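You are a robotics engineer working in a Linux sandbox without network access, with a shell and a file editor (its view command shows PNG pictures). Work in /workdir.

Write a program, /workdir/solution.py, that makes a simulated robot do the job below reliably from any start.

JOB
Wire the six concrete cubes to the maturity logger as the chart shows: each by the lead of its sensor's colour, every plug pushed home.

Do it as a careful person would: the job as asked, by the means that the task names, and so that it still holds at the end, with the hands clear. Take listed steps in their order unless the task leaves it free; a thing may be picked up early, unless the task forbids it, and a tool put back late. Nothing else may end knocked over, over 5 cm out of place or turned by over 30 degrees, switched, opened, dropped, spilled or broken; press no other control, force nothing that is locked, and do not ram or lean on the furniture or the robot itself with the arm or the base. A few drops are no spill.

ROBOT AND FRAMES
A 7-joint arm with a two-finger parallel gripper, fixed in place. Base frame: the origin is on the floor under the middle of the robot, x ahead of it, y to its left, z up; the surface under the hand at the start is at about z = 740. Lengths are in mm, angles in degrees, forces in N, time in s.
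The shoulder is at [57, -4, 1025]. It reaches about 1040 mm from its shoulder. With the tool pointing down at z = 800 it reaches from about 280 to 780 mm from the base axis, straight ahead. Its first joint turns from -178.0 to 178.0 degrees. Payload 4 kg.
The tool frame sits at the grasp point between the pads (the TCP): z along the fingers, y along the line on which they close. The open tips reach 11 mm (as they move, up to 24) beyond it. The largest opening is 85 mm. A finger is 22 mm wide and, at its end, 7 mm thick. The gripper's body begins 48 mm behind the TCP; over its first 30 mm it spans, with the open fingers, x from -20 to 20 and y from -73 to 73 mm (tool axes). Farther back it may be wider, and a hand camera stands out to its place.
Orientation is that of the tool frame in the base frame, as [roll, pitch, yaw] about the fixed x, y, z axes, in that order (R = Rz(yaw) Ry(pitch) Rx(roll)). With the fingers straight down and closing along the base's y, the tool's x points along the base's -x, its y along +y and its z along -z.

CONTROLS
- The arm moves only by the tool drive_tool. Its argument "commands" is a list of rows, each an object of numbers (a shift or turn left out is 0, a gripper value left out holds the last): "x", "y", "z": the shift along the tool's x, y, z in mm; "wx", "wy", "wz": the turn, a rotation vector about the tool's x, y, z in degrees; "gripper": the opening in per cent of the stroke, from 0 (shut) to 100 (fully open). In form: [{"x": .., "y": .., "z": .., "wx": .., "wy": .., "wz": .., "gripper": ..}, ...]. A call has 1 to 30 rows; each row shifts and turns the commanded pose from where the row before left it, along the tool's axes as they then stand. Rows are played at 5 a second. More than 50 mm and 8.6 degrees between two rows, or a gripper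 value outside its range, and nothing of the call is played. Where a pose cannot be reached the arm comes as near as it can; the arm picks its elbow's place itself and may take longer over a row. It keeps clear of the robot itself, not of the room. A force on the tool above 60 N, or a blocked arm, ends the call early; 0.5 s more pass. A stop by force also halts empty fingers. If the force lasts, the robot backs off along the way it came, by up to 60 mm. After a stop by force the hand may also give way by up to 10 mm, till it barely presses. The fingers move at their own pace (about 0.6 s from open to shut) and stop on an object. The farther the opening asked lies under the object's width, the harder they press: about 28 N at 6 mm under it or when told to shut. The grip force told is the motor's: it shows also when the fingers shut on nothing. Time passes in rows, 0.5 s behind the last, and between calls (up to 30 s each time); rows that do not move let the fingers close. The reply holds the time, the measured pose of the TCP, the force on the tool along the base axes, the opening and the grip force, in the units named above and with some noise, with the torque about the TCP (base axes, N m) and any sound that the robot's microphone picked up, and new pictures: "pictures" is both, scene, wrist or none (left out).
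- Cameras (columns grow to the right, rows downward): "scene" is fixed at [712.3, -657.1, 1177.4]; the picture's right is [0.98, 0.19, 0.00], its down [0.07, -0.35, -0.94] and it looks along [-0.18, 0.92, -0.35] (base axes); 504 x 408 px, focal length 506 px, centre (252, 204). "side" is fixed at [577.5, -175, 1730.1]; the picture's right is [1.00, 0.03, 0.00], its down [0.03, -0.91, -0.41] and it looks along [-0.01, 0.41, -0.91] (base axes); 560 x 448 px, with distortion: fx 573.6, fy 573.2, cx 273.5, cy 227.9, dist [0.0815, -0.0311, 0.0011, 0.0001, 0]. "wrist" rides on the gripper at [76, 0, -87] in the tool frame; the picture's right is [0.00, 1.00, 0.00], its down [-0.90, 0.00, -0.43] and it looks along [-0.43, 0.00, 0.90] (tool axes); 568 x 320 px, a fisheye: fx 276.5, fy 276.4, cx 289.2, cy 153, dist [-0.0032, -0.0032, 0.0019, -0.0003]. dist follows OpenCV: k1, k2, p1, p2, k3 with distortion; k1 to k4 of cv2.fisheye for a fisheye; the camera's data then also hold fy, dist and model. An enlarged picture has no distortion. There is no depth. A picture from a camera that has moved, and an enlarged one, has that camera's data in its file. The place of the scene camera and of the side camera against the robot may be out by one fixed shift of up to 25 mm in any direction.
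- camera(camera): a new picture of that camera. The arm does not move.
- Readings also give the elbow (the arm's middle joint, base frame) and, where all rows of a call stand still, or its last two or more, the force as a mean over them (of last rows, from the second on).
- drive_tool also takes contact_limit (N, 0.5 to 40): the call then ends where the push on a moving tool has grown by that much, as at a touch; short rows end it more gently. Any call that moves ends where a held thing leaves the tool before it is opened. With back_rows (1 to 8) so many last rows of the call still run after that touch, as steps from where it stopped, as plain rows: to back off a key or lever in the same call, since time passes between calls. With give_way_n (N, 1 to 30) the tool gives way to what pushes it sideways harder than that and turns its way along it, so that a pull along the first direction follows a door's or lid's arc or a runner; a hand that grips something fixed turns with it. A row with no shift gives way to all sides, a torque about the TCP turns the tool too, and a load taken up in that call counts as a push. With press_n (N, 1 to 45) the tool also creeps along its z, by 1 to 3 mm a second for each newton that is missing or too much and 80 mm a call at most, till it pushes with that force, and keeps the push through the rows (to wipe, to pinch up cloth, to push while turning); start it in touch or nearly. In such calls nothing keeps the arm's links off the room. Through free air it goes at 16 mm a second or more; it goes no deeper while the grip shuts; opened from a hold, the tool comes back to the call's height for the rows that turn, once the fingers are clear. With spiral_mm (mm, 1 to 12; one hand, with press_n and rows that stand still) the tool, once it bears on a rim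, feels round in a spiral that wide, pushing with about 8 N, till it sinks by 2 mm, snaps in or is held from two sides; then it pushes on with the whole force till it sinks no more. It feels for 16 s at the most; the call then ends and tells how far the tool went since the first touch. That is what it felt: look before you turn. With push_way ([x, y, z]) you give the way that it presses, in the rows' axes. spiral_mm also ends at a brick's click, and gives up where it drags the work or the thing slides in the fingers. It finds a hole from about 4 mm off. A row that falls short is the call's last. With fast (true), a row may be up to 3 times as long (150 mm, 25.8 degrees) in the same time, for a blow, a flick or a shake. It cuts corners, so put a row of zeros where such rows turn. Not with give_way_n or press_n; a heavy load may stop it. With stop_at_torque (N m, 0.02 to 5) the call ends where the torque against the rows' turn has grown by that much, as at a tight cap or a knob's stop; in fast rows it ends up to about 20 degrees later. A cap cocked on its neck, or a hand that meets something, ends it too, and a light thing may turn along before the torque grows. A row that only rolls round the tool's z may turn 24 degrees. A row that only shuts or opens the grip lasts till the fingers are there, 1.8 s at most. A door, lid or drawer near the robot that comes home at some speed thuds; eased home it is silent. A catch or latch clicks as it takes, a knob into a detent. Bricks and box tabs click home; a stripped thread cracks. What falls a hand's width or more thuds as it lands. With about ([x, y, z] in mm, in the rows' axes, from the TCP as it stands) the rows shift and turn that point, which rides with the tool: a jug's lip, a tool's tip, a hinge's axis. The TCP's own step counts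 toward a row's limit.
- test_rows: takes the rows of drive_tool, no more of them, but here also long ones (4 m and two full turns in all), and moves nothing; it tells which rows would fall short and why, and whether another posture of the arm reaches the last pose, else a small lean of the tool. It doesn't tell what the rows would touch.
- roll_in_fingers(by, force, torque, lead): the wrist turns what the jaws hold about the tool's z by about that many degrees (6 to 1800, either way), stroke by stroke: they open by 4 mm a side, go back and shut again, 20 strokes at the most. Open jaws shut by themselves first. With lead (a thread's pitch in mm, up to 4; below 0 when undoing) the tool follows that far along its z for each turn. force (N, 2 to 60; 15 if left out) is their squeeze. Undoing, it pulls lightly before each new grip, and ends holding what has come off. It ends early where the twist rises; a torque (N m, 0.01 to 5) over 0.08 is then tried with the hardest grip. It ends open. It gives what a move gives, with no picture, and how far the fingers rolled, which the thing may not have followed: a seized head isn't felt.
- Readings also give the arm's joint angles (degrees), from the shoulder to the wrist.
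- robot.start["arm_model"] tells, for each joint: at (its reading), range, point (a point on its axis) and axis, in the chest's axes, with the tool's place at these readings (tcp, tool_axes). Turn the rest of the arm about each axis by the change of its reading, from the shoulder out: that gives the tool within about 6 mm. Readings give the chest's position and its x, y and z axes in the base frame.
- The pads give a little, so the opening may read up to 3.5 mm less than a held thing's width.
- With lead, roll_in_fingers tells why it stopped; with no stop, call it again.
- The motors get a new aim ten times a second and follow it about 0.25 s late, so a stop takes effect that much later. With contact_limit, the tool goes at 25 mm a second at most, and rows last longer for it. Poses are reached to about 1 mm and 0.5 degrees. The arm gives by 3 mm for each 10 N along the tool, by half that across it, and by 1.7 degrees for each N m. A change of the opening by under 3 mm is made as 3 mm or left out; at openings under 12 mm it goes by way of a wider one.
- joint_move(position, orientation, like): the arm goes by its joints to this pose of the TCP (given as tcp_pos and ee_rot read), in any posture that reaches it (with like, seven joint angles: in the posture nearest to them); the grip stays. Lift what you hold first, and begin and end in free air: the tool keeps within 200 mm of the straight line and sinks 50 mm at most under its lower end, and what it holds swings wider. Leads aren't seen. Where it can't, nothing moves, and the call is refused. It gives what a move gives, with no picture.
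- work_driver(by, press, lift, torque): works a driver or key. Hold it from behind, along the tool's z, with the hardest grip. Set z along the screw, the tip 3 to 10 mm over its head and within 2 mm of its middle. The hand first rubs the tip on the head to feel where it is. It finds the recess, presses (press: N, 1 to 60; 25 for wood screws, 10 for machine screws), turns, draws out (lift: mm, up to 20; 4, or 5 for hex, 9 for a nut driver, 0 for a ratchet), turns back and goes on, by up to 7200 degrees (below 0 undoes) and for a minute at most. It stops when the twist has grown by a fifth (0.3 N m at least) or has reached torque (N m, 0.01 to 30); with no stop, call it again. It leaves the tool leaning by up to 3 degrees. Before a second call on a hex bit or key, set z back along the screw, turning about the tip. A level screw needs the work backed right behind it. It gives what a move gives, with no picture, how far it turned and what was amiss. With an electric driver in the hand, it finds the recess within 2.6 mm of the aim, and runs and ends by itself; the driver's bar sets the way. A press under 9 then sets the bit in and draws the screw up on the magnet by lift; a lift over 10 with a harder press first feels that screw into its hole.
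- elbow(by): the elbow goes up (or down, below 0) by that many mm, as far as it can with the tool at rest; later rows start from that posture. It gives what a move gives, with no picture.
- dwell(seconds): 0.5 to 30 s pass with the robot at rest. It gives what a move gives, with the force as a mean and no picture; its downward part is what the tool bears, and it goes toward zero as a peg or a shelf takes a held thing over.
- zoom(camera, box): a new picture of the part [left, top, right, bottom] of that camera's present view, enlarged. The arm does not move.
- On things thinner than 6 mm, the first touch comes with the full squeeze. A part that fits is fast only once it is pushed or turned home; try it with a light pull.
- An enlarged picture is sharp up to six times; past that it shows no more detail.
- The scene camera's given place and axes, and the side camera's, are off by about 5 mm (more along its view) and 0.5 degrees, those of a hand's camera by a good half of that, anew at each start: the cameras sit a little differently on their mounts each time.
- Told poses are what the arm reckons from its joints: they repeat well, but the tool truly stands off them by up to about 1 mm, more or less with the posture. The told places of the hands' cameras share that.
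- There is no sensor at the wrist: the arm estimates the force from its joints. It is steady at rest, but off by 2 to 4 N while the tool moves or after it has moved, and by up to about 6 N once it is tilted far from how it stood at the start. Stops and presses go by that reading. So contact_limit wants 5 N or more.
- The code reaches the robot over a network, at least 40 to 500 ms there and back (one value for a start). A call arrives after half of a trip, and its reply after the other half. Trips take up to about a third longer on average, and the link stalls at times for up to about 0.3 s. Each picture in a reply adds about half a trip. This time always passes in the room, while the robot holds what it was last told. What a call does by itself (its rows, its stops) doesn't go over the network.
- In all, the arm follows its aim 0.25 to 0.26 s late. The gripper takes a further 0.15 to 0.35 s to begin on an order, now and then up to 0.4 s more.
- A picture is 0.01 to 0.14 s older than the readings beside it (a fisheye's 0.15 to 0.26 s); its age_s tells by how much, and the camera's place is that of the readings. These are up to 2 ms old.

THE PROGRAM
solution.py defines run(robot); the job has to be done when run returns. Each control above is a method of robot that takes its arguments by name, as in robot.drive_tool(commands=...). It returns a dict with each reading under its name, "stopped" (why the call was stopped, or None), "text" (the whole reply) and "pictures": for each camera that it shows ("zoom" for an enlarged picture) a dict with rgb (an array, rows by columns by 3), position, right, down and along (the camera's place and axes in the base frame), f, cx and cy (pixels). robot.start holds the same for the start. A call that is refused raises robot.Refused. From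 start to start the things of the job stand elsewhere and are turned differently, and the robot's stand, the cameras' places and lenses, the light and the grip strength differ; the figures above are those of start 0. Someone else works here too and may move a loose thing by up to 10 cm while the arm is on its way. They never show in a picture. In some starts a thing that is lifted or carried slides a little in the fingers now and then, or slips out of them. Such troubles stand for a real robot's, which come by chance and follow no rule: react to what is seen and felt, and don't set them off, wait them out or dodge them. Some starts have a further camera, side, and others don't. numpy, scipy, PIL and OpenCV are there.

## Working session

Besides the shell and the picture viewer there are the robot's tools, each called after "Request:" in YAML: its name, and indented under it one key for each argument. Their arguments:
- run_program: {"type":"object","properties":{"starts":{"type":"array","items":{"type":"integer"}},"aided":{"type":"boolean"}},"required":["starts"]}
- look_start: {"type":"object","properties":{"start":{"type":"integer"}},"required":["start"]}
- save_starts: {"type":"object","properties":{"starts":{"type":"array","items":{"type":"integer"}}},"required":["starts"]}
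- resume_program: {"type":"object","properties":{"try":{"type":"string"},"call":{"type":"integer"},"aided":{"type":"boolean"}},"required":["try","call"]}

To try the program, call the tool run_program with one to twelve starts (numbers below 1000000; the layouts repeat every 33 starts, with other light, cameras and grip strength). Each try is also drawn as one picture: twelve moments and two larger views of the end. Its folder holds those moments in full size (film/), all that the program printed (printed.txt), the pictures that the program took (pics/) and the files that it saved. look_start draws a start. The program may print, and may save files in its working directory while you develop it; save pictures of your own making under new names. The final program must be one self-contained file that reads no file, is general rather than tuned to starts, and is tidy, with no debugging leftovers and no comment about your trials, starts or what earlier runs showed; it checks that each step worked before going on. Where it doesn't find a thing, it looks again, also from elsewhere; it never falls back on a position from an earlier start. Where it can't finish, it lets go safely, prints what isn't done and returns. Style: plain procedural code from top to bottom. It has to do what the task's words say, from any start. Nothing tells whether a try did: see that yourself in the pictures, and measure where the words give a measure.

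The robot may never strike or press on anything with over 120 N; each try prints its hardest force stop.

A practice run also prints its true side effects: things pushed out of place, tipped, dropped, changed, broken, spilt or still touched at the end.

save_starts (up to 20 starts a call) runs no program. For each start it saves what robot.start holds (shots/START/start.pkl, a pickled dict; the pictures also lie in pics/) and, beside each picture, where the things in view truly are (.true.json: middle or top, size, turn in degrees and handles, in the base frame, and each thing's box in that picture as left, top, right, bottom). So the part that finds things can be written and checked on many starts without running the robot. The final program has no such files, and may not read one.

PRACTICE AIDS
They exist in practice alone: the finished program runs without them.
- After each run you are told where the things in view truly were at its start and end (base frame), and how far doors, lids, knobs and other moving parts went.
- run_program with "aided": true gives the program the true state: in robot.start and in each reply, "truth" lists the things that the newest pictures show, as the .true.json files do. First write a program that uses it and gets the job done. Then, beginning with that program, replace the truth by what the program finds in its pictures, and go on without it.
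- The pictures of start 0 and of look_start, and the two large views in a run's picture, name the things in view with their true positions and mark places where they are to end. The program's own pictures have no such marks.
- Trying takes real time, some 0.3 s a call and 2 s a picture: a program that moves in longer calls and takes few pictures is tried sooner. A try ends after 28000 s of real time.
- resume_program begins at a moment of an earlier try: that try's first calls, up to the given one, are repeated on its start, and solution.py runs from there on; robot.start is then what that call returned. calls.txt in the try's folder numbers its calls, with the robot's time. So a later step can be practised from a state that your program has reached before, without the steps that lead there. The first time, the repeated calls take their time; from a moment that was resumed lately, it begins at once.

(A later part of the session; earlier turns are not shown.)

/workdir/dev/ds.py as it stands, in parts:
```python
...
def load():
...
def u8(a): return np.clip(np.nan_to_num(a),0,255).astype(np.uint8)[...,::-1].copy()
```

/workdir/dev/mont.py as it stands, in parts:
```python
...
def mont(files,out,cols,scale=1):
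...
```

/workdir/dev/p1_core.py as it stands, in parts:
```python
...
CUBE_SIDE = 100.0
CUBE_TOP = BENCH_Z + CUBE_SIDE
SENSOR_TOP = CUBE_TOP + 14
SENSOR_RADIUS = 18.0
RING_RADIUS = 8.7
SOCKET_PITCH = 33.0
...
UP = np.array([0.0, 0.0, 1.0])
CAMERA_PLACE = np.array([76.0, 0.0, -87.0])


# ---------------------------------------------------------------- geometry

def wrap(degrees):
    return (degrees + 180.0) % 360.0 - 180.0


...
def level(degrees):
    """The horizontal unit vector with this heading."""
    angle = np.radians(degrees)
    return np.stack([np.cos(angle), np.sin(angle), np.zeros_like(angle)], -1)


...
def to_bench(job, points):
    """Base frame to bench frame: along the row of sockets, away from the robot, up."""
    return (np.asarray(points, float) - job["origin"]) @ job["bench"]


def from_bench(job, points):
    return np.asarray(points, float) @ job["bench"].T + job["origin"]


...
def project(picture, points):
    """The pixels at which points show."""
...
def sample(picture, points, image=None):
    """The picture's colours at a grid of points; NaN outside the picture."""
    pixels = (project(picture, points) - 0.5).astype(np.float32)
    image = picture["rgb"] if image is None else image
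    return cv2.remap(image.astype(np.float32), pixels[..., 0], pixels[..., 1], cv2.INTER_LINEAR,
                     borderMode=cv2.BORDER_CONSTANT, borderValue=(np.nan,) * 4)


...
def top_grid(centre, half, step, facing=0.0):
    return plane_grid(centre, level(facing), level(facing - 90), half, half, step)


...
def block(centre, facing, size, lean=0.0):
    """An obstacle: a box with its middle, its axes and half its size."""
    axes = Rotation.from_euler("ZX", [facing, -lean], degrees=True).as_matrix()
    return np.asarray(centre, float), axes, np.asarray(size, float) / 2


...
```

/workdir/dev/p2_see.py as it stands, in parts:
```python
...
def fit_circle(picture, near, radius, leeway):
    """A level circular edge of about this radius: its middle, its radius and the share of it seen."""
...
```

```bash
cd /workdir; cat dev/p2_see.py; cat dev/ds.py; cat dev/e4.py; cat dev/show.py dev/mont.py
```

```text
# ---------------------------------------------------------------- seeing the logger

def orange_places(pictures):
    """Places where the pictures show the logger's orange, the largest patch first."""
    found = []
    for picture in pictures:
        hsv = cv2.cvtColor(cv2.GaussianBlur(picture["rgb"], (3, 3), 0), cv2.COLOR_RGB2HSV)
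        mask = cv2.morphologyEx(cv2.inRange(hsv, (8, 150, 60), (20, 255, 255)), cv2.MORPH_OPEN, np.ones((3, 3)))
        count, _, stats, middles = cv2.connectedComponentsWithStats(mask)
        for i in range(1, count):
            if sight_lines(picture, middles[i])[2] < -0.1:
                place = at_height(picture, middles[i], (BENCH_Z + LOGGER_TOP) / 2)
                area = stats[i, cv2.CC_STAT_AREA] * (np.linalg.norm(place - picture["position"]) / picture["f"]) ** 2
                if 250 < np.hypot(*place[:2]) < 850:
                    found.append((area, place))
    return [place for _, place in sorted(found, key=lambda item: -item[0])]


def socket_row(picture, near, half, angles):
    """The best match for six white rings in a row: its score, middle and heading."""
    grid = top_grid(np.array([*near[:2], LOGGER_TOP]), half, 1.0)
    grey = np.nan_to_num(sample(picture, grid).mean(2))
    radius = np.hypot(*np.mgrid[-13:14, -13:14])
    ring = cv2.GaussianBlur(((radius > 2.5) & (radius < RING_RADIUS)).astype(np.float32), (0, 0), 0.8)
    match = np.pad(cv2.matchTemplate(grey, ring, cv2.TM_CCOEFF_NORMED), 13)
    match = cv2.dilate(np.clip(match, 0, 1), np.ones((3, 3)))
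    best = (0.0, near, 0.0)
    for angle in angles:
        steps = np.round((np.arange(6)[:, None] - 2.5) * SOCKET_PITCH * level(-angle)[[1, 0]]).astype(int)
        score = np.mean([np.roll(match, step, (0, 1)) for step in steps], 0)
        if score.max() > best[0]:
            best = (score.max(), grid.reshape(-1, 3)[score.argmax()], angle)
    return best


def fit_circle(picture, near, radius, leeway):
    """A level circular edge of about this radius: its middle, its radius and the share of it seen."""
    spokes = level(np.arange(0, 360, 5.0))
    step = 0.15
    centre = np.array(near, float)
    for band in (leeway, leeway / 2, 1.2):
        radii = radius + np.arange(-band, band + step, step)
        colours = sample(picture, centre + spokes[:, None] * radii[None, :, None])
        colours = cv2.GaussianBlur(colours, (9, 1), 1.5)
        edges = np.nan_to_num(np.linalg.norm(np.gradient(colours, axis=1), axis=2))
        clear = edges.max(1) > max(1.0, 0.2 * np.percentile(edges.max(1), 80))
        if clear.sum() < 20:
            return centre, radius, 0.0
        points = spokes[clear, :2] * radii[edges.argmax(1)][clear, None]
        fit = least_squares(lambda c: np.linalg.norm(points - c[:2], axis=1) - c[2], [0, 0, radius],
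                            loss="cauchy", f_scale=0.25)
        centre[:2] += fit.x[:2]
    return centre, fit.x[2], np.sum(np.abs(fit.fun) < 0.4) / len(spokes)


def socket_places(middle, angle):
    return middle + (np.arange(6)[:, None] - 2.5) * SOCKET_PITCH * level(angle)


def ring_sighting(picture, middle, angle):
    """Which of the logger's rings show clearly, and at which pixels."""
    score, seen, _ = socket_row(picture, middle, 110, [angle])
    guess = seen if score > 0.6 and np.linalg.norm(seen - middle) < 15 else middle
    fits = [fit_circle(picture, place, RING_RADIUS, 4) for place in socket_places(guess, angle)]
    clear = [k for k, (_, radius, share) in enumerate(fits) if share > 0.6 and abs(radius - RING_RADIUS) < 0.7]
    return picture, clear, project(picture, np.array([fit[0] for fit in fits]))[clear]


def fit_logger(sightings, middle, angle):
    """The hand camera's mounting error and the logger's middle and heading, from several views."""
    def misfit(unknown):
        places = socket_places(unknown[6:9], unknown[9])
        errors = [unknown[:3] / 20, unknown[3:6] / 2, [(unknown[8] - LOGGER_TOP) / 2]]
        for picture, clear, pixels in sightings:
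            scale = np.linalg.norm(middle - picture["position"]) / picture["f"]
            errors.append((project(corrected(picture, unknown[:6]), places[clear]) - pixels).ravel() * scale)
        return np.concatenate(errors)

    fit = least_squares(misfit, np.r_[np.zeros(6), middle, angle], loss="soft_l1", f_scale=0.5)
    return fit.x[:6], fit.x[6:9], fit.x[9]
import glob,pickle,sys,os,json
for _f in sorted(glob.glob('/workdir/dev/p[0-9]_*.py')): exec(open(_f).read())
from mont import mont
np.set_printoptions(suppress=True,linewidth=200)
def load():
    if os.path.exists('dev/ds.pkl'): return pickle.load(open('dev/ds.pkl','rb'))
    out={}
    for f in sorted(glob.glob('runs/007_*/data.pkl')):
        D=pickle.load(open(f,'rb'));centre,angle=D.pop('frame')
        e,m,a=fit_logger([ring_sighting(D[k],centre,angle) for k in ['log%d'%i for i in range(5)]+['over']],centre,angle)
        s=int(f.split('start')[1].split('/')[0]);print(s,e.round(2),m.round(1),round(a,2))
        out[s]=({k:corrected(p,e) for k,p in D.items()},{'origin':m*[1,1,0],'bench':np.c_[level(a),level(a+90),UP],'angle':a})
    pickle.dump(out,open('dev/ds.pkl','wb'));return out
def u8(a): return np.clip(np.nan_to_num(a),0,255).astype(np.uint8)[...,::-1].copy()

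def orange_places(start):
    found = []
    for picture in start["pictures"].values():
        hsv = cv2.cvtColor(cv2.GaussianBlur(picture["rgb"], (3, 3), 0), cv2.COLOR_RGB2HSV)
        mask = cv2.morphologyEx(cv2.inRange(hsv, (8, 150, 60), (20, 255, 255)), cv2.MORPH_OPEN, np.ones((3, 3)))
        count, _, stats, middles = cv2.connectedComponentsWithStats(mask)
        for i in range(1, count):
            if sight_lines(picture, middles[i])[2] < -0.1:
                place = at_height(picture, middles[i], (BENCH_Z + LOGGER_TOP) / 2)
                area = stats[i, 4] * (np.linalg.norm(place - picture["position"]) / picture["f"]) ** 2
                if 250 < np.hypot(*place[:2]) < 850:
                    found.append((area, place))
    return [place for _, place in sorted(found, key=lambda item: -item[0])]

def socket_row(picture, centre):
    grid = top_grid(np.array([*centre[:2], LOGGER_TOP]), 260, 1.0)
    grey = np.nan_to_num(sample(picture, grid).mean(2))
    radius = np.hypot(*np.mgrid[-13:14, -13:14])
    ring = cv2.GaussianBlur(((radius > 2.5) & (radius < RING_RADIUS)).astype(np.float32), (0, 0), 0.8)
    match = np.pad(cv2.matchTemplate(grey, ring, cv2.TM_CCOEFF_NORMED), 13)
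    match = cv2.dilate(np.clip(match, 0, 1), np.ones((3, 3)))
    best = (0, None, None)
    for angle in np.arange(0, 180, 1.5):
        total = 0
        for k in np.arange(6) - 2.5:
            shift = k * SOCKET_PITCH * level(-angle)[:2]
            total = total + np.roll(match, -np.round(shift[::-1]).astype(int), (0, 1))
        if total.max() > best[0]:
            best = (total.max(), grid.reshape(-1, 3)[total.argmax()], angle)
    return best[0] / 6, best[1], best[2]

def view_pose(job, target, distance, facings, slopes):
    facing, slope = [a.ravel() for a in np.meshgrid(facings, slopes)]
    aim = CAMERA_PLACE + distance * np.array([-np.sin(np.radians(15)), 0, np.cos(np.radians(15))])
    poses = pose_with(aim, target, facing, slope + 15)
    spare = posture(job, poses)[1]
    cost = np.abs(slope - slopes[0]) + 0.1 * np.abs(wrap(facing - facings[0])) + 3 * np.maximum(15 - spare, 0)
    return poses[cost.argmin()]

import pickle
def run(robot):
    job = {"robot": robot, "reading": robot.start, "arm": arm_sizes(robot.start), "camera error": np.zeros(6), "obstacles": {}}
    job["lens"] = lens_in_tool(job)
    data = {}; log = open('log.txt', 'w')
    def keep(tag, pic):
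        data[tag] = dict(pic, pose=present_pose(job)); return pic
    def mv(p):
        ok = by_joints(job, p); follow(job, present_pose(job)[None]); print('mv', ok, p.round(), round(miss(job, p), 1), job['reading']['t'], posture(job, p)[0].round(), job['reading']['joint angles'], file=log)
    place = orange_places(robot.start)[0]
    place = place + 50 * level(heading(place))
    p = view_pose(job, place, 380, [heading(place)], np.arange(0, 40, 5))
    mv(p)
    pic = keep('over', close_up(job, place, 300))
    q, centre, angle = socket_row(pic, place)
    if level(angle + 90) @ centre < 0: angle += 180
    job['origin'] = centre * [1, 1, 0]; job['bench'] = np.c_[level(angle), level(angle + 90), UP]
    print('logger', q, centre, angle, 'robot at', to_bench(job, job['arm']['shoulder']))
    data['frame'] = (centre, angle)
    b = heading(centre)
    for i, (f, s, d) in enumerate([(0, 0, 230), (-100, 0, 220), (100, 0, 220), (60, -25, 220), (-60, -25, 220)]):
        mv(view_pose(job, centre, d, [b + f], s + np.array([0, 5, -5, 10, -10, 15, 20, 25]))); keep('log%d' % i, close_up(job, centre, 105))
    for i, u in enumerate((-300, 300)):
        t = from_bench(job, [u, 0, SENSOR_TOP])
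        mv(view_pose(job, t, 320, [angle + 90, angle + 110, angle + 70, angle + 50, angle + 30], np.arange(0, 50, 5))); keep('row%d' % i, close_up(job, t, 200))
    for i, u in enumerate((-425, -300, -180, 180, 300, 425)):
        t = from_bench(job, [u, 10, SENSOR_TOP])
        mv(view_pose(job, t, 220, [heading(t)], np.arange(0, 60, 5))); keep('cube%d' % i, close_up(job, t, 100))
    for i, (u, v) in enumerate(((0, 170), (-100, 120), (100, 120))):
        t = from_bench(job, [u, v, PLUG_Z])
        mv(view_pose(job, t, 260 if i else 380, [heading(t)], np.arange(0, 50, 5))); keep('plugs%d' % i, close_up(job, t, 120 if i else 220))
    t = from_bench(job, [0, 400, 880])
    mv(view_pose(job, t, 420, [angle + 90, angle + 75, angle + 60], [55, 50, 45, 40])); keep('chart', close_up(job, t, 280))
    log.close()
    pickle.dump(data, open('data.pkl', 'wb'))
import sys,pickle,glob,cv2,numpy as np
sys.path.insert(0,'/workdir/dev')
from mont import mont
run=glob.glob('/workdir/runs/%s_*'%sys.argv[1].zfill(3))[0]
cols=int(sys.argv[2]);sc=float(sys.argv[3])
fs=sorted(glob.glob(run+'/pics/*.png'),key=lambda f:int(f.split('/')[-1].split('_')[0]))
if len(sys.argv)>4:
    want=[]
    for a in sys.argv[4:]:
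        if '-' in a: x,y=a.split('-');want+=range(int(x),int(y)+1)
        else: want.append(int(a))
    fs=[f for f in fs if int(f.split('/')[-1].split('_')[0]) in want]
else: fs=[f for f in fs if 'zoom' in f]
ims=[]
for f in fs:
    i=cv2.imread(f);cv2.putText(i,f.split('/')[-1][:-4],(5,25),0,0.8,(255,0,255),2);ims.append(i)
mont(ims,'/workdir/dev/a.png',cols,sc);print(len(ims))
import sys,cv2,numpy as np
def mont(files,out,cols,scale=1):
    ims=[cv2.imread(f) if isinstance(f,str) else f for f in files]
    h=max(i.shape[0] for i in ims);w=max(i.shape[1] for i in ims)
    rows=(len(ims)+cols-1)//cols
    M=np.zeros((rows*h,cols*w,3),np.uint8)
    for k,i in enumerate(ims):
        M[k//cols*h:k//cols*h+i.shape[0],k%cols*w:k%cols*w+i.shape[1]]=i
    if scale!=1: M=cv2.resize(M,None,fx=scale,fy=scale,interpolation=cv2.INTER_CUBIC if scale>1 else cv2.INTER_AREA)
    cv2.imwrite(out,M)
if __name__=='__main__':
    mont(sys.argv[4:],sys.argv[1],int(sys.argv[2]),float(sys.argv[3]))
```

View /workdir/start0/pics/000_scene.png

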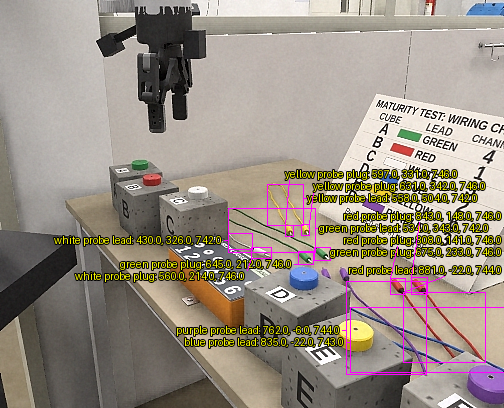

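```bash
cd /workdir; cat > dev/t6.py <<'E'
from ds import *
D=load()
ims=[u8(D[s][0][k]['rgb']) for s in (0,2,6) for k in ('plugs0','plugs1','plugs2')]
mont(ims,'dev/a.png',3,0.85)
ims=[u8(D[s][0][k]['rgb']) for s in (0,2,6) for k in ('row0','row1','chart')]
mont(ims,'dev/b.png',3,0.85)
E
python3 dev/t6.py; cat dev/e3.py | head -120
```

```text
def run(robot):
    note(robot.dwell(seconds=0.5))
    p,R=pose_of(S['r'])
    go(robot,p+[-0.5,-3,-17],R)
    K=np.array([535,61,785.])
    c=shot(robot);zoom_at(robot,c,K+[0,0,8],47)
    r=touch(robot,[0,0,-1],12,lim=5,step=1);print(r['stopped'])
    zoom_at(robot,c,K+[0,0,8],47)
    p,R=pose_of(S['r'])
    r=note(robot.drive_tool(commands=[dict(x=0)]*5,press_n=30,spiral_mm=5,push_way=[float(v) for v in R.T@[0,0,-1]]));print(r['text'],r['stopped'],r.keys())
    zoom_at(robot,c,K+[0,0,8],70)
    cs=shot(robot,'scene');zoom_at(robot,cs,K+[0,0,20],42,'scene')
    dump()
```

View /workdir/dev/a.png

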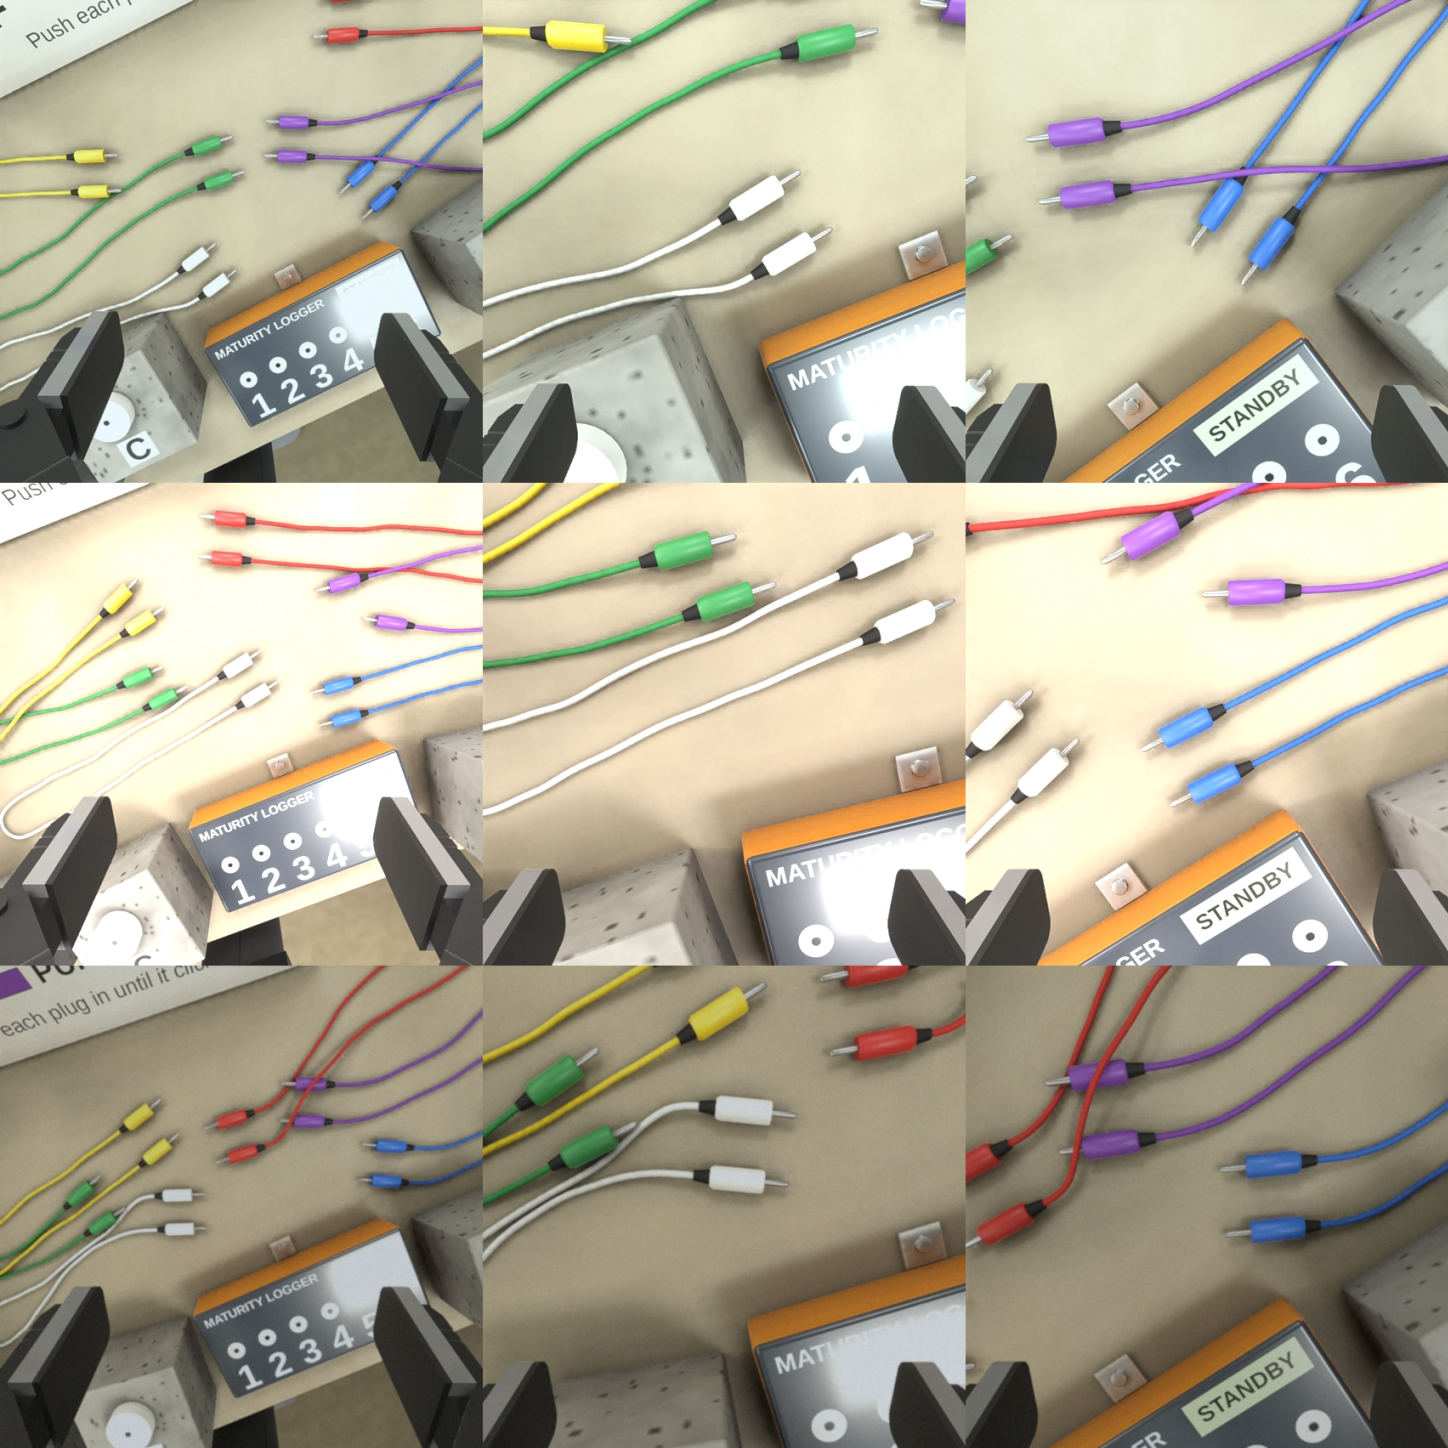

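View /workdir/dev/b.png

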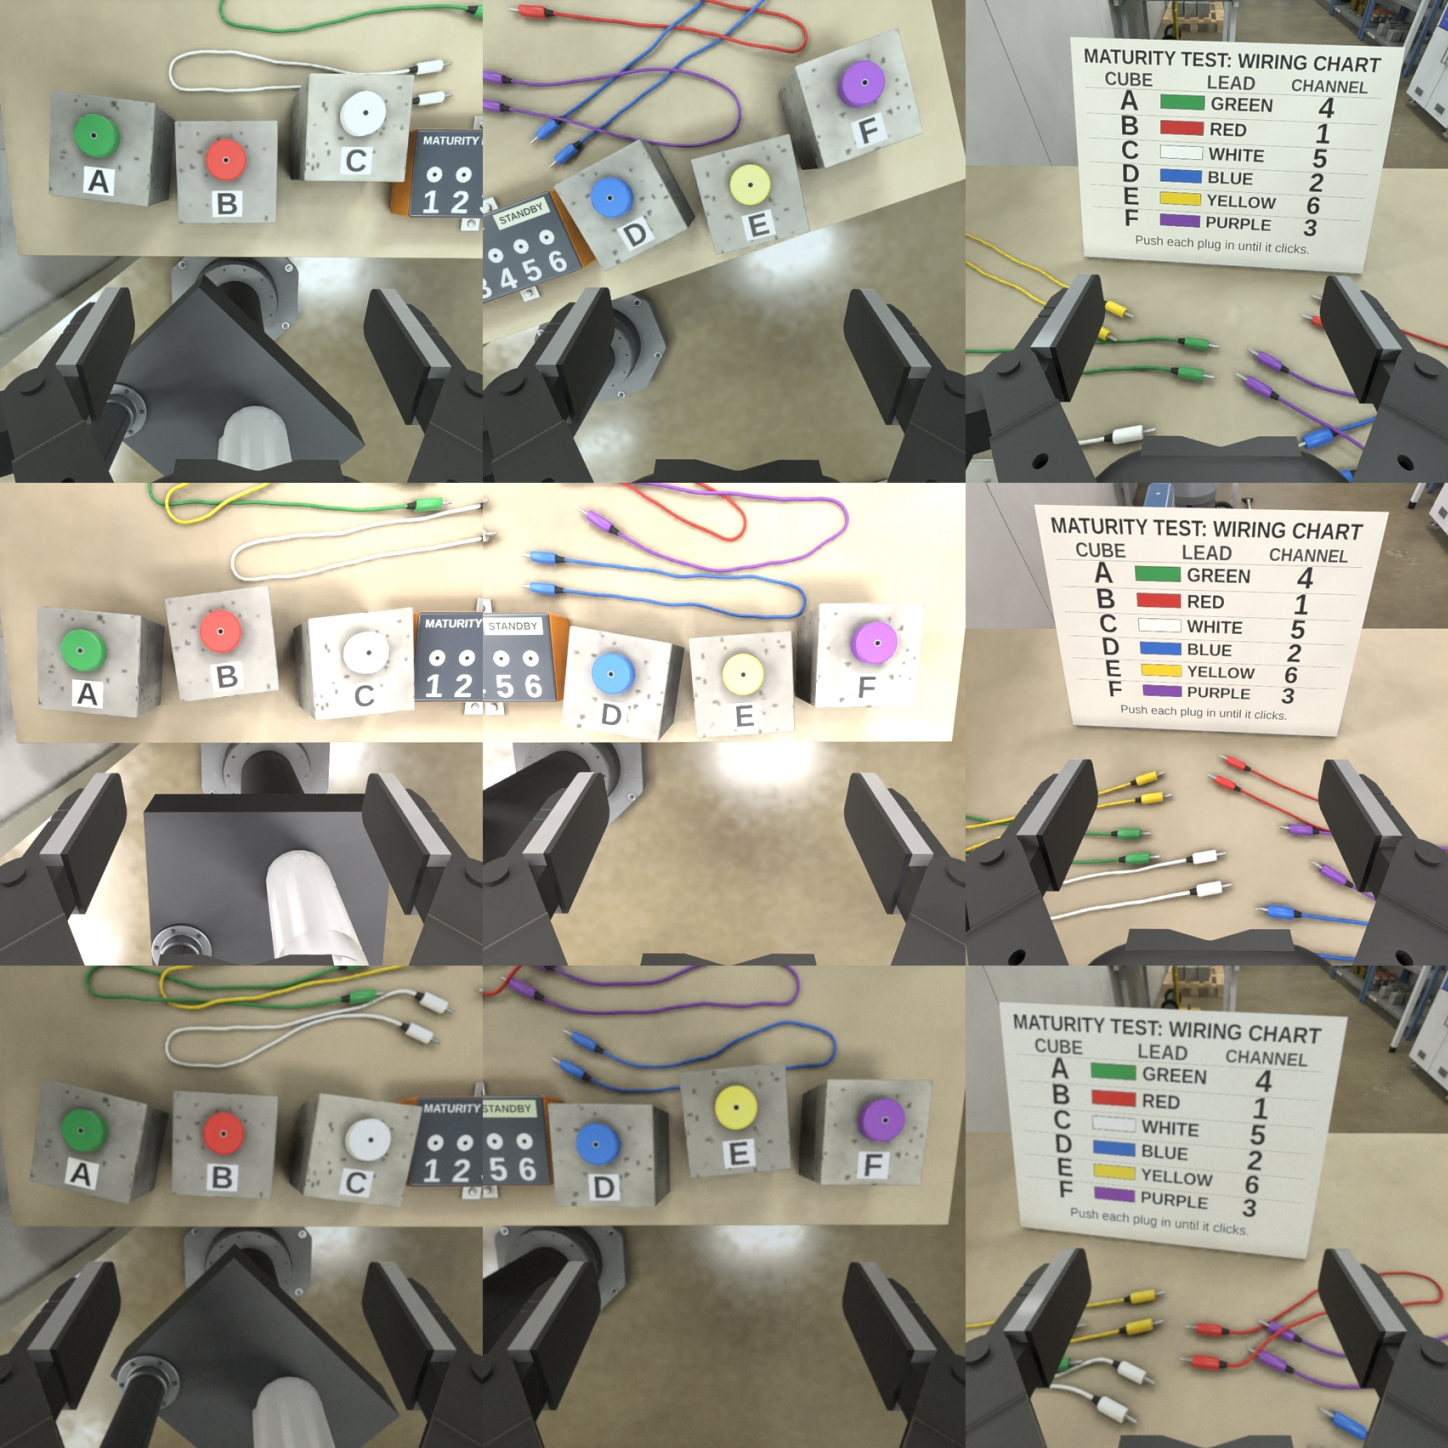

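```bash
cd /workdir; sed -i 's/^SENSOR_TOP = CUBE_TOP + 14/SENSOR_TOP = CUBE_TOP + 16/; s/^SENSOR_RADIUS = 18.0/SENSOR_RADIUS = 18.7/' dev/p1_core.py
cat > dev/p3_things.py <<'E'


# ---------------------------------------------------------------- colours and outlines

def ramp(value, low, high):
    return np.clip((value - low) / (high - low), 0, 1)


def colour_shares(rgb, usual):
    """How much each pixel looks like each lead colour, and like black; 'usual' is the bench's brightness."""
    hue, saturation, value = np.moveaxis(cv2.cvtColor(rgb.astype(np.float32), cv2.COLOR_RGB2HSV), -1, 0)
    lit = ramp(value / usual, 0.3, 0.45)
    shares = {name: lit * ramp(np.abs(wrap(hue - own)), width + 8, width) * ramp(saturation, pale, pale + 0.15)
              for name, (own, width, pale) in HUES.items()}
    shares["white"] = ramp(saturation, 0.17, 0.09) * ramp(value / usual, 0.7, 0.9)
    shares["black"] = ramp(value / usual, 0.62, 0.42) * ramp(saturation, 0.55, 0.4)
    return shares


def edge_directions(colours):
    """For each pixel the doubled angle of its edge, as a complex number of size 1 where the edge is clear."""
    colours = cv2.GaussianBlur(np.log(colours + 20), (0, 0), 0.8)
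    slope = np.nan_to_num(np.gradient(colours, axis=1) - 1j * np.gradient(colours, axis=0))
    return (slope ** 2).sum(2) / ((np.abs(slope) ** 2).sum(2) + 6e-4)


def outline_match(edges, outline, normals):
    """How well an outline, given in pixels to the right and up, fits at each pixel."""
    reach = int(np.abs(outline).max()) + 2
    kernel = np.zeros((2 * reach + 1,) * 2, complex)
    columns, rows = np.round(outline[:, :2] * [1, -1]).astype(int).T + reach
    np.add.at(kernel, (rows, columns), np.exp(2j * np.radians(normals)) / len(outline))
    return (cv2.filter2D(edges.real.copy(), -1, kernel.real.copy(), borderType=cv2.BORDER_CONSTANT)
            + cv2.filter2D(edges.imag.copy(), -1, kernel.imag.copy(), borderType=cv2.BORDER_CONSTANT))


def peaks(score, least, apart):
    """The rows and columns of a map's peaks, the highest first."""
    score = score.astype(np.float32)
    rows, columns = np.nonzero((score >= cv2.dilate(score, np.ones((apart, apart)))) & (score > least))
    order = np.argsort(-score[rows, columns])
    return rows[order], columns[order]


# ---------------------------------------------------------------- seeing the cubes

def sensors_in(picture, near, half):
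    """The sensors round a place: discs with a dark hole. Each has its score, place and colour."""
    grid = top_grid(np.array([*near[:2], SENSOR_TOP]), half, 1.0)
    colours = sample(picture, grid)
    around = np.arange(0, 360, 3.0)
    disc = outline_match(edge_directions(colours), SENSOR_RADIUS * level(around), around)
    value = np.nan_to_num(colours.max(2))
    hole = 1 - cv2.erode(value, np.ones((5, 5))) / (cv2.blur(value, (17, 17)) + 1)
    score = disc * (0.6 + 0.4 * ramp(hole, 0.1, 0.35))
    found = []
    for row, column in zip(*peaks(score, 0.4, 41)):
        face = grid[row, column] + level(around)[:, None] * np.arange(8, 16)[:, None]
        rgb = np.nanmedian(sample(picture, face), (0, 1))
        found.append({"score": score[row, column], "place": grid[row, column], "rgb": rgb})
    return found


def colour_misfits(rgb):
    """How far a colour is from each lead colour."""
    hue, saturation, _ = cv2.cvtColor(np.float32([[rgb]]), cv2.COLOR_RGB2HSV)[0, 0]
    misfits = {name: abs(wrap(hue - own)) / 30 + 2 * ramp(saturation, 0.25, 0.05) for name, (own, _, _) in HUES.items()}
    misfits["white"] = 8 * saturation
    return np.array([misfits[name] for name in COLOURS])


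def cube_under(picture, sensor, angle):
    """The obstacle that the cube under a sensor makes, found by the edges of its top."""
    grid = top_grid(np.array([*sensor[:2], CUBE_TOP]), 95, 1.0)
    edges = edge_directions(sample(picture, grid))
    best = (-1.0, None, None)
    for facing in angle + np.arange(-44, 45, 2.0):
        normals = np.repeat(facing + np.arange(4) * 90, 45)
        outline = CUBE_SIDE / 2 * level(normals) + np.tile(np.arange(-44, 45, 2), 4)[:, None] * level(normals + 90)
        score = outline_match(edges, outline, normals)[75:116, 75:116]
        if score.max() > best[0]:
            best = (score.max(), grid[75:116, 75:116].reshape(-1, 3)[score.argmax()], facing)
    return block(best[1] - UP * CUBE_SIDE / 2, best[2], [CUBE_SIDE] * 3)
E
python3 - <<'E'
import re
s=open('/workdir/dev/p1_core.py').read()
s=s.replace('CAMERA_PLACE = np.array([76.0, 0.0, -87.0])\n','''CAMERA_PLACE = np.array([76.0, 0.0, -87.0])

# Each lead colour's hue, how far that may be off, and the saturation under which it isn't that colour.
HUES = {"red": (2, 10, 0.35), "yellow": (53, 9, 0.42), "green": (130, 28, 0.25),
        "blue": (214, 18, 0.3), "purple": (277, 24, 0.25)}
COLOURS = [*HUES, "white"]
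''')
open('/workdir/dev/p1_core.py','w').write(s)
E
cat > dev/t7.py <<'E'
from ds import *
D=load();ims=[]
for s,(P,job) in D.items():
    out=[]
    for k,u in (('row0',-300),('row1',300)):
        f=sensors_in(P[k],from_bench(job,[u,10,0]),230)
        im=u8(P[k]['rgb'])
        for j,x in enumerate(f):
            m=colour_misfits(x['rgb']);name=COLOURS[m.argmin()]
            txt='%s %.2f m%.1f/%.1f'%(name[0],x['score'],*np.sort(m)[:2])
            if j<3:
                c,ax,h=cube_under(P[k],x['place'],job['angle'])
                pts=c+np.array([[1,1,1],[1,-1,1],[-1,-1,1],[-1,1,1]])*h@ax.T
                cv2.polylines(im,[project(P[k],pts).round().astype(np.int32)],True,(255,0,255),1)
                c1,r1,s1=fit_circle(P[k],x['place'],SENSOR_RADIUS,3)
                i=int(np.argmin(np.abs(np.array([-425,-300,-180,180,300,425])-to_bench(job,c1)[0])))
                c2,r2,s2=fit_circle(P['cube%d'%i],c1,SENSOR_RADIUS,4)
                txt+=' d%.1f r%.1f'%(np.linalg.norm(c1-c2),r2)
            out.append(txt)
        ims.append(im[60:330])
    print(s,' | '.join(out))
mont(ims,'dev/a.png',4,0.7)
E
python3 dev/t7.py
```

```text
0 r 0.97 m0.0/1.7 d0.1 r18.7 | w 0.93 m0.5/2.7 d1.1 r19.1 | g 0.92 m0.2/2.6 d1.4 r18.6 | y 0.98 m0.6/1.9 d0.7 r18.8 | b 0.95 m0.0/2.1 d2.0 r18.7 | p 0.95 m0.2/1.9 d0.5 r18.9 | w 0.46 m0.4/3.1
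1 r 0.97 m0.0/1.7 d0.1 r18.7 | w 0.96 m0.3/2.6 d0.8 r18.8 | g 0.91 m0.0/2.5 d0.5 r18.3 | y 0.99 m0.1/1.8 d0.5 r18.9 | b 0.95 m0.1/2.0 d0.6 r18.9 | p 0.95 m0.0/2.1 d2.0 r18.8
11 r 0.97 m0.0/1.7 d0.1 r18.7 | g 0.91 m0.2/2.6 d1.4 r18.7 | w 0.85 m0.3/2.3 d2.5 r18.8 | y 0.98 m0.2/1.9 d0.4 r18.8 | p 0.94 m0.2/1.9 d1.1 r18.9 | b 0.93 m0.0/2.1 d1.2 r18.8
13 w 0.98 m0.0/2.8 d3.0 r18.7 | r 0.97 m0.0/1.7 d0.8 r18.7 | g 0.91 m0.2/2.6 d0.9 r18.6 | w 0.45 m0.2/2.6 | y 0.99 m0.0/1.7 d0.5 r18.8 | b 0.95 m0.2/1.9 d1.5 r18.7 | p 0.94 m0.2/1.9 d1.7 r18.8
15 r 0.98 m0.0/1.7 d0.4 r18.7 | w 0.96 m0.2/2.4 d1.2 r18.8 | g 0.94 m0.0/2.6 d0.7 r18.8 | y 0.98 m0.0/1.7 d0.3 r18.8 | b 0.96 m0.1/2.0 d1.0 r18.8 | p 0.95 m0.0/2.1 d0.8 r18.8 | w 0.42 m0.8/2.2
18 r 0.98 m0.0/1.7 d0.1 r18.7 | w 0.95 m0.3/2.7 d1.4 r18.9 | g 0.89 m0.2/2.6 d0.9 r18.7 | w 0.41 m0.4/2.7 | y 0.99 m0.3/2.0 d0.3 r18.8 | b 0.95 m0.1/2.0 d1.0 r18.8 | p 0.94 m0.3/1.8 d1.4 r18.4
19 r 0.97 m0.0/1.7 d0.1 r18.8 | g 0.92 m0.2/2.6 d0.0 r18.7 | w 0.90 m0.0/2.9 d1.0 r18.8 | w 0.49 m1.1/1.3 | y 0.98 m0.2/1.9 d0.4 r19.0 | b 0.95 m0.1/2.0 d0.7 r18.8 | p 0.95 m0.2/1.9 d0.6 r18.8 | w 0.43 m0.3/2.3
2 r 0.95 m0.0/1.7 d0.3 r18.7 | g 0.94 m0.1/2.6 d0.9 r18.7 | w 0.63 m0.0/3.1 d3.7 r18.9 | w 0.40 m0.1/2.3 | w 0.96 m0.9/1.6 d0.7 r19.0 | b 0.93 m0.4/2.4 d1.0 r18.8 | p 0.92 m0.5/2.4 d1.5 r18.8
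4 r 0.97 m0.0/1.7 d0.1 r18.7 | g 0.94 m0.1/2.7 d0.9 r18.7 | w 0.85 m0.0/2.9 d1.5 r18.8 | y 0.99 m0.2/1.9 d0.1 r18.9 | b 0.96 m0.1/2.0 d0.8 r18.7 | p 0.95 m0.2/1.9 d0.5 r19.0 | w 0.44 m0.2/3.1
6 r 0.97 m0.0/1.7 d0.4 r18.7 | w 0.96 m0.4/2.2 d0.4 r18.9 | g 0.91 m0.0/2.6 d1.3 r18.7 | w 0.42 m0.1/2.7 | y 0.98 m0.3/2.0 d0.2 r18.9 | b 0.96 m0.1/2.0 d1.3 r18.7 | p 0.94 m0.1/2.0 d0.6 r18.8 | w 0.43 m0.1/3.3 | w 0.41 m0.9/1.5
7 r 0.97 m0.1/1.8 d0.3 r18.8 | g 0.93 m0.3/2.5 d1.0 r18.8 | w 0.88 m0.0/2.4 d0.9 r18.9 | w 0.41 m0.4/2.6 | y 0.98 m0.2/1.9 d0.4 r18.8 | p 0.94 m0.3/1.8 d0.4 r18.2 | b 0.93 m0.0/2.1 d0.7 r18.8
```

View /workdir/dev/a.png

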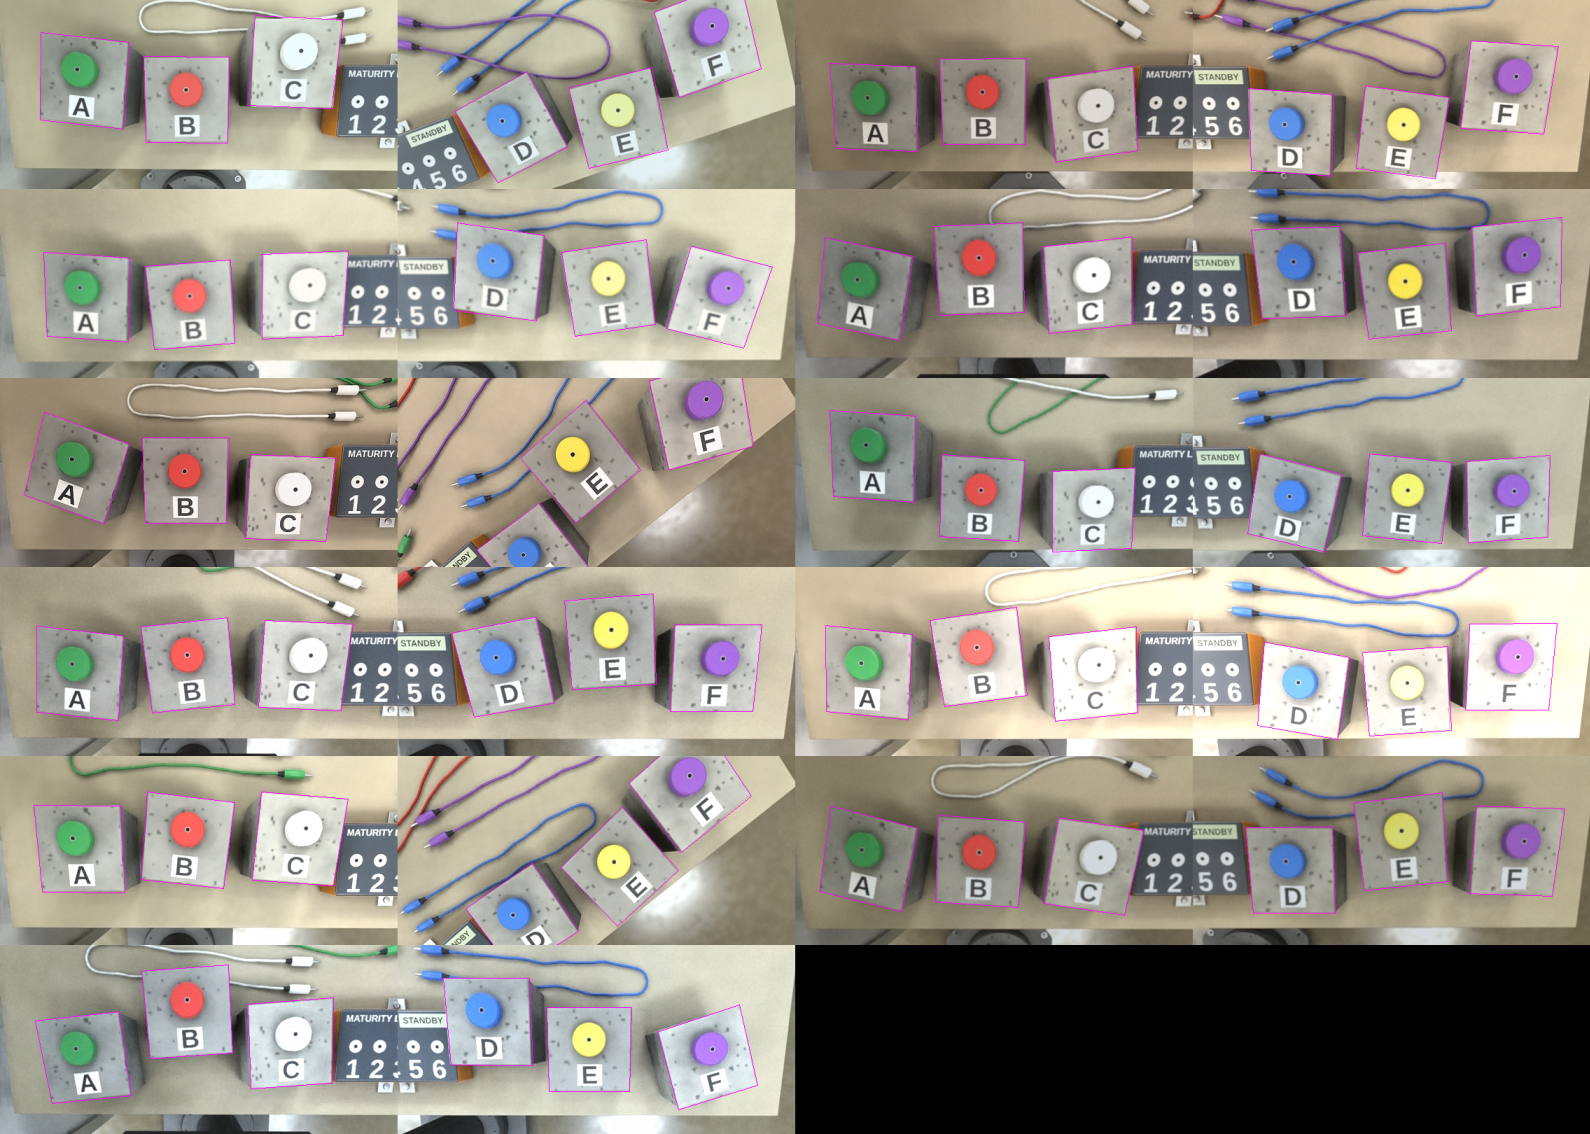

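```bash
cd /workdir; cat >> dev/p3_things.py <<'E'


def hole_near(picture, near, leeway):
    """The socket's dark hole near a place, and how well it matches."""
    step, reach = 0.2, 35
    grid = top_grid(near, leeway + reach * step, step)
    value = np.nan_to_num(sample(picture, grid).max(2))
    dark = np.hypot(*np.mgrid[-reach:reach + 1, -reach:reach + 1]) * step < HOLE_RADIUS
    match = cv2.matchTemplate(-value, cv2.GaussianBlur(dark.astype(np.float32), (0, 0), 2), cv2.TM_CCOEFF_NORMED)
    return grid[reach:-reach, reach:-reach].reshape(-1, 3)[match.argmax()], match.max()
E
sed -i 's/^RING_RADIUS = 8.7/RING_RADIUS = 8.7\nHOLE_RADIUS = 2.3/' dev/p1_core.py
cat > dev/t7.py <<'E'
from ds import *
D=load();ims=[];zs=[]
for s,(P,job) in D.items():
    out=[]
    for k,u in (('row0',-300),('row1',300)):
        for x in sensors_in(P[k],from_bench(job,[u,10,0]),230)[:3]:
            i=int(np.argmin(np.abs(np.array([-425,-300,-180,180,300,425])-to_bench(job,x['place'])[0])))
            Q=P['cube%d'%i]
            c1,s1=hole_near(P[k],x['place'],4);c2,s2=hole_near(Q,c1,5)
            d1=c1-P[k]['position'];d2=c2-Q['position'];d1=d1[:2]/d1[2];d2=d2[:2]/d2[2]
            dd=d1-d2;dz=-(c1-c2)[:2]@dd/(dd@dd)
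            if np.linalg.norm(dd)>0.3: zs.append(dz)
            out.append('%.1f %.2f %.2f'%(np.linalg.norm(c1-c2),s1,s2))
            if s in (0,2,6): ims.append(u8(sample(Q,top_grid(c2,25,0.2))))
    print(s,' | '.join(out))
print(np.round(zs,1),np.median(zs))
mont(ims,'dev/a.png',6,0.8)
E
python3 dev/t7.py
```

```text
0 0.4 0.96 0.98 | 0.4 0.99 0.98 | 1.0 0.95 0.94 | 0.6 0.99 0.98 | 1.2 0.97 0.98 | 0.6 0.96 0.98
1 0.2 0.97 0.99 | 0.2 0.99 1.00 | 0.9 0.94 0.92 | 0.3 0.99 0.99 | 0.4 0.97 0.98 | 1.3 0.96 0.97
11 0.0 0.97 0.98 | 0.7 0.94 0.95 | 1.2 0.98 0.99 | 0.6 0.98 0.99 | 1.0 0.97 0.98 | 0.8 0.97 0.98
13 2.2 0.99 0.99 | 0.8 0.97 0.99 | 0.3 0.93 0.92 | 0.3 0.98 0.99 | 0.8 0.97 0.99 | 1.0 0.96 0.97
15 0.3 0.98 0.97 | 0.4 0.99 0.99 | 0.2 0.93 0.92 | 0.3 0.99 0.99 | 0.3 0.97 0.97 | 0.6 0.95 0.96
18 0.0 0.97 0.98 | 0.7 0.99 1.00 | 0.2 0.95 0.94 | 0.2 0.99 0.99 | 0.2 0.97 0.99 | 0.6 0.96 0.97
19 0.2 0.97 0.98 | 7.1 0.94 0.00 | 0.3 0.99 1.00 | 0.4 0.99 0.99 | 0.3 0.98 0.98 | 0.7 0.97 0.97
2 0.3 0.95 0.98 | 0.4 0.94 0.91 | 1.1 0.98 0.98 | 0.6 0.97 0.97 | 0.3 0.96 0.98 | 0.9 0.95 0.97
4 0.0 0.97 0.98 | 0.4 0.95 0.94 | 0.6 0.99 0.99 | 0.4 0.99 0.99 | 0.2 0.97 0.98 | 0.4 0.96 0.97
6 0.6 0.97 0.98 | 0.4 0.98 0.99 | 0.6 0.94 0.94 | 0.2 0.98 0.99 | 0.4 0.97 0.99 | 0.3 0.96 0.97
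7 0.4 0.97 0.98 | 0.3 0.95 0.92 | 0.4 0.99 0.99 | 0.4 0.99 0.99 | 0.4 0.97 0.98 | 0.3 0.97 0.98
[-0.7 -1.9 -2.8  0.3 -0.5  0.9 -3.  -0.6 -0.5 -0.2  0.1 -5.6 -0.6 -1.5 -2.7 -0.9  0.  -0.4 -1.9 -0.4 -0.4 -1.7  2.6 -0.6  0.5  0.9 -0.4 -2.7  0.6 -2.2 -0.5 -1.6  0.   1.1 -1.  -1.   0.8 -0.5  0.6
 -0.4  0.5] -0.46251894884097006
```

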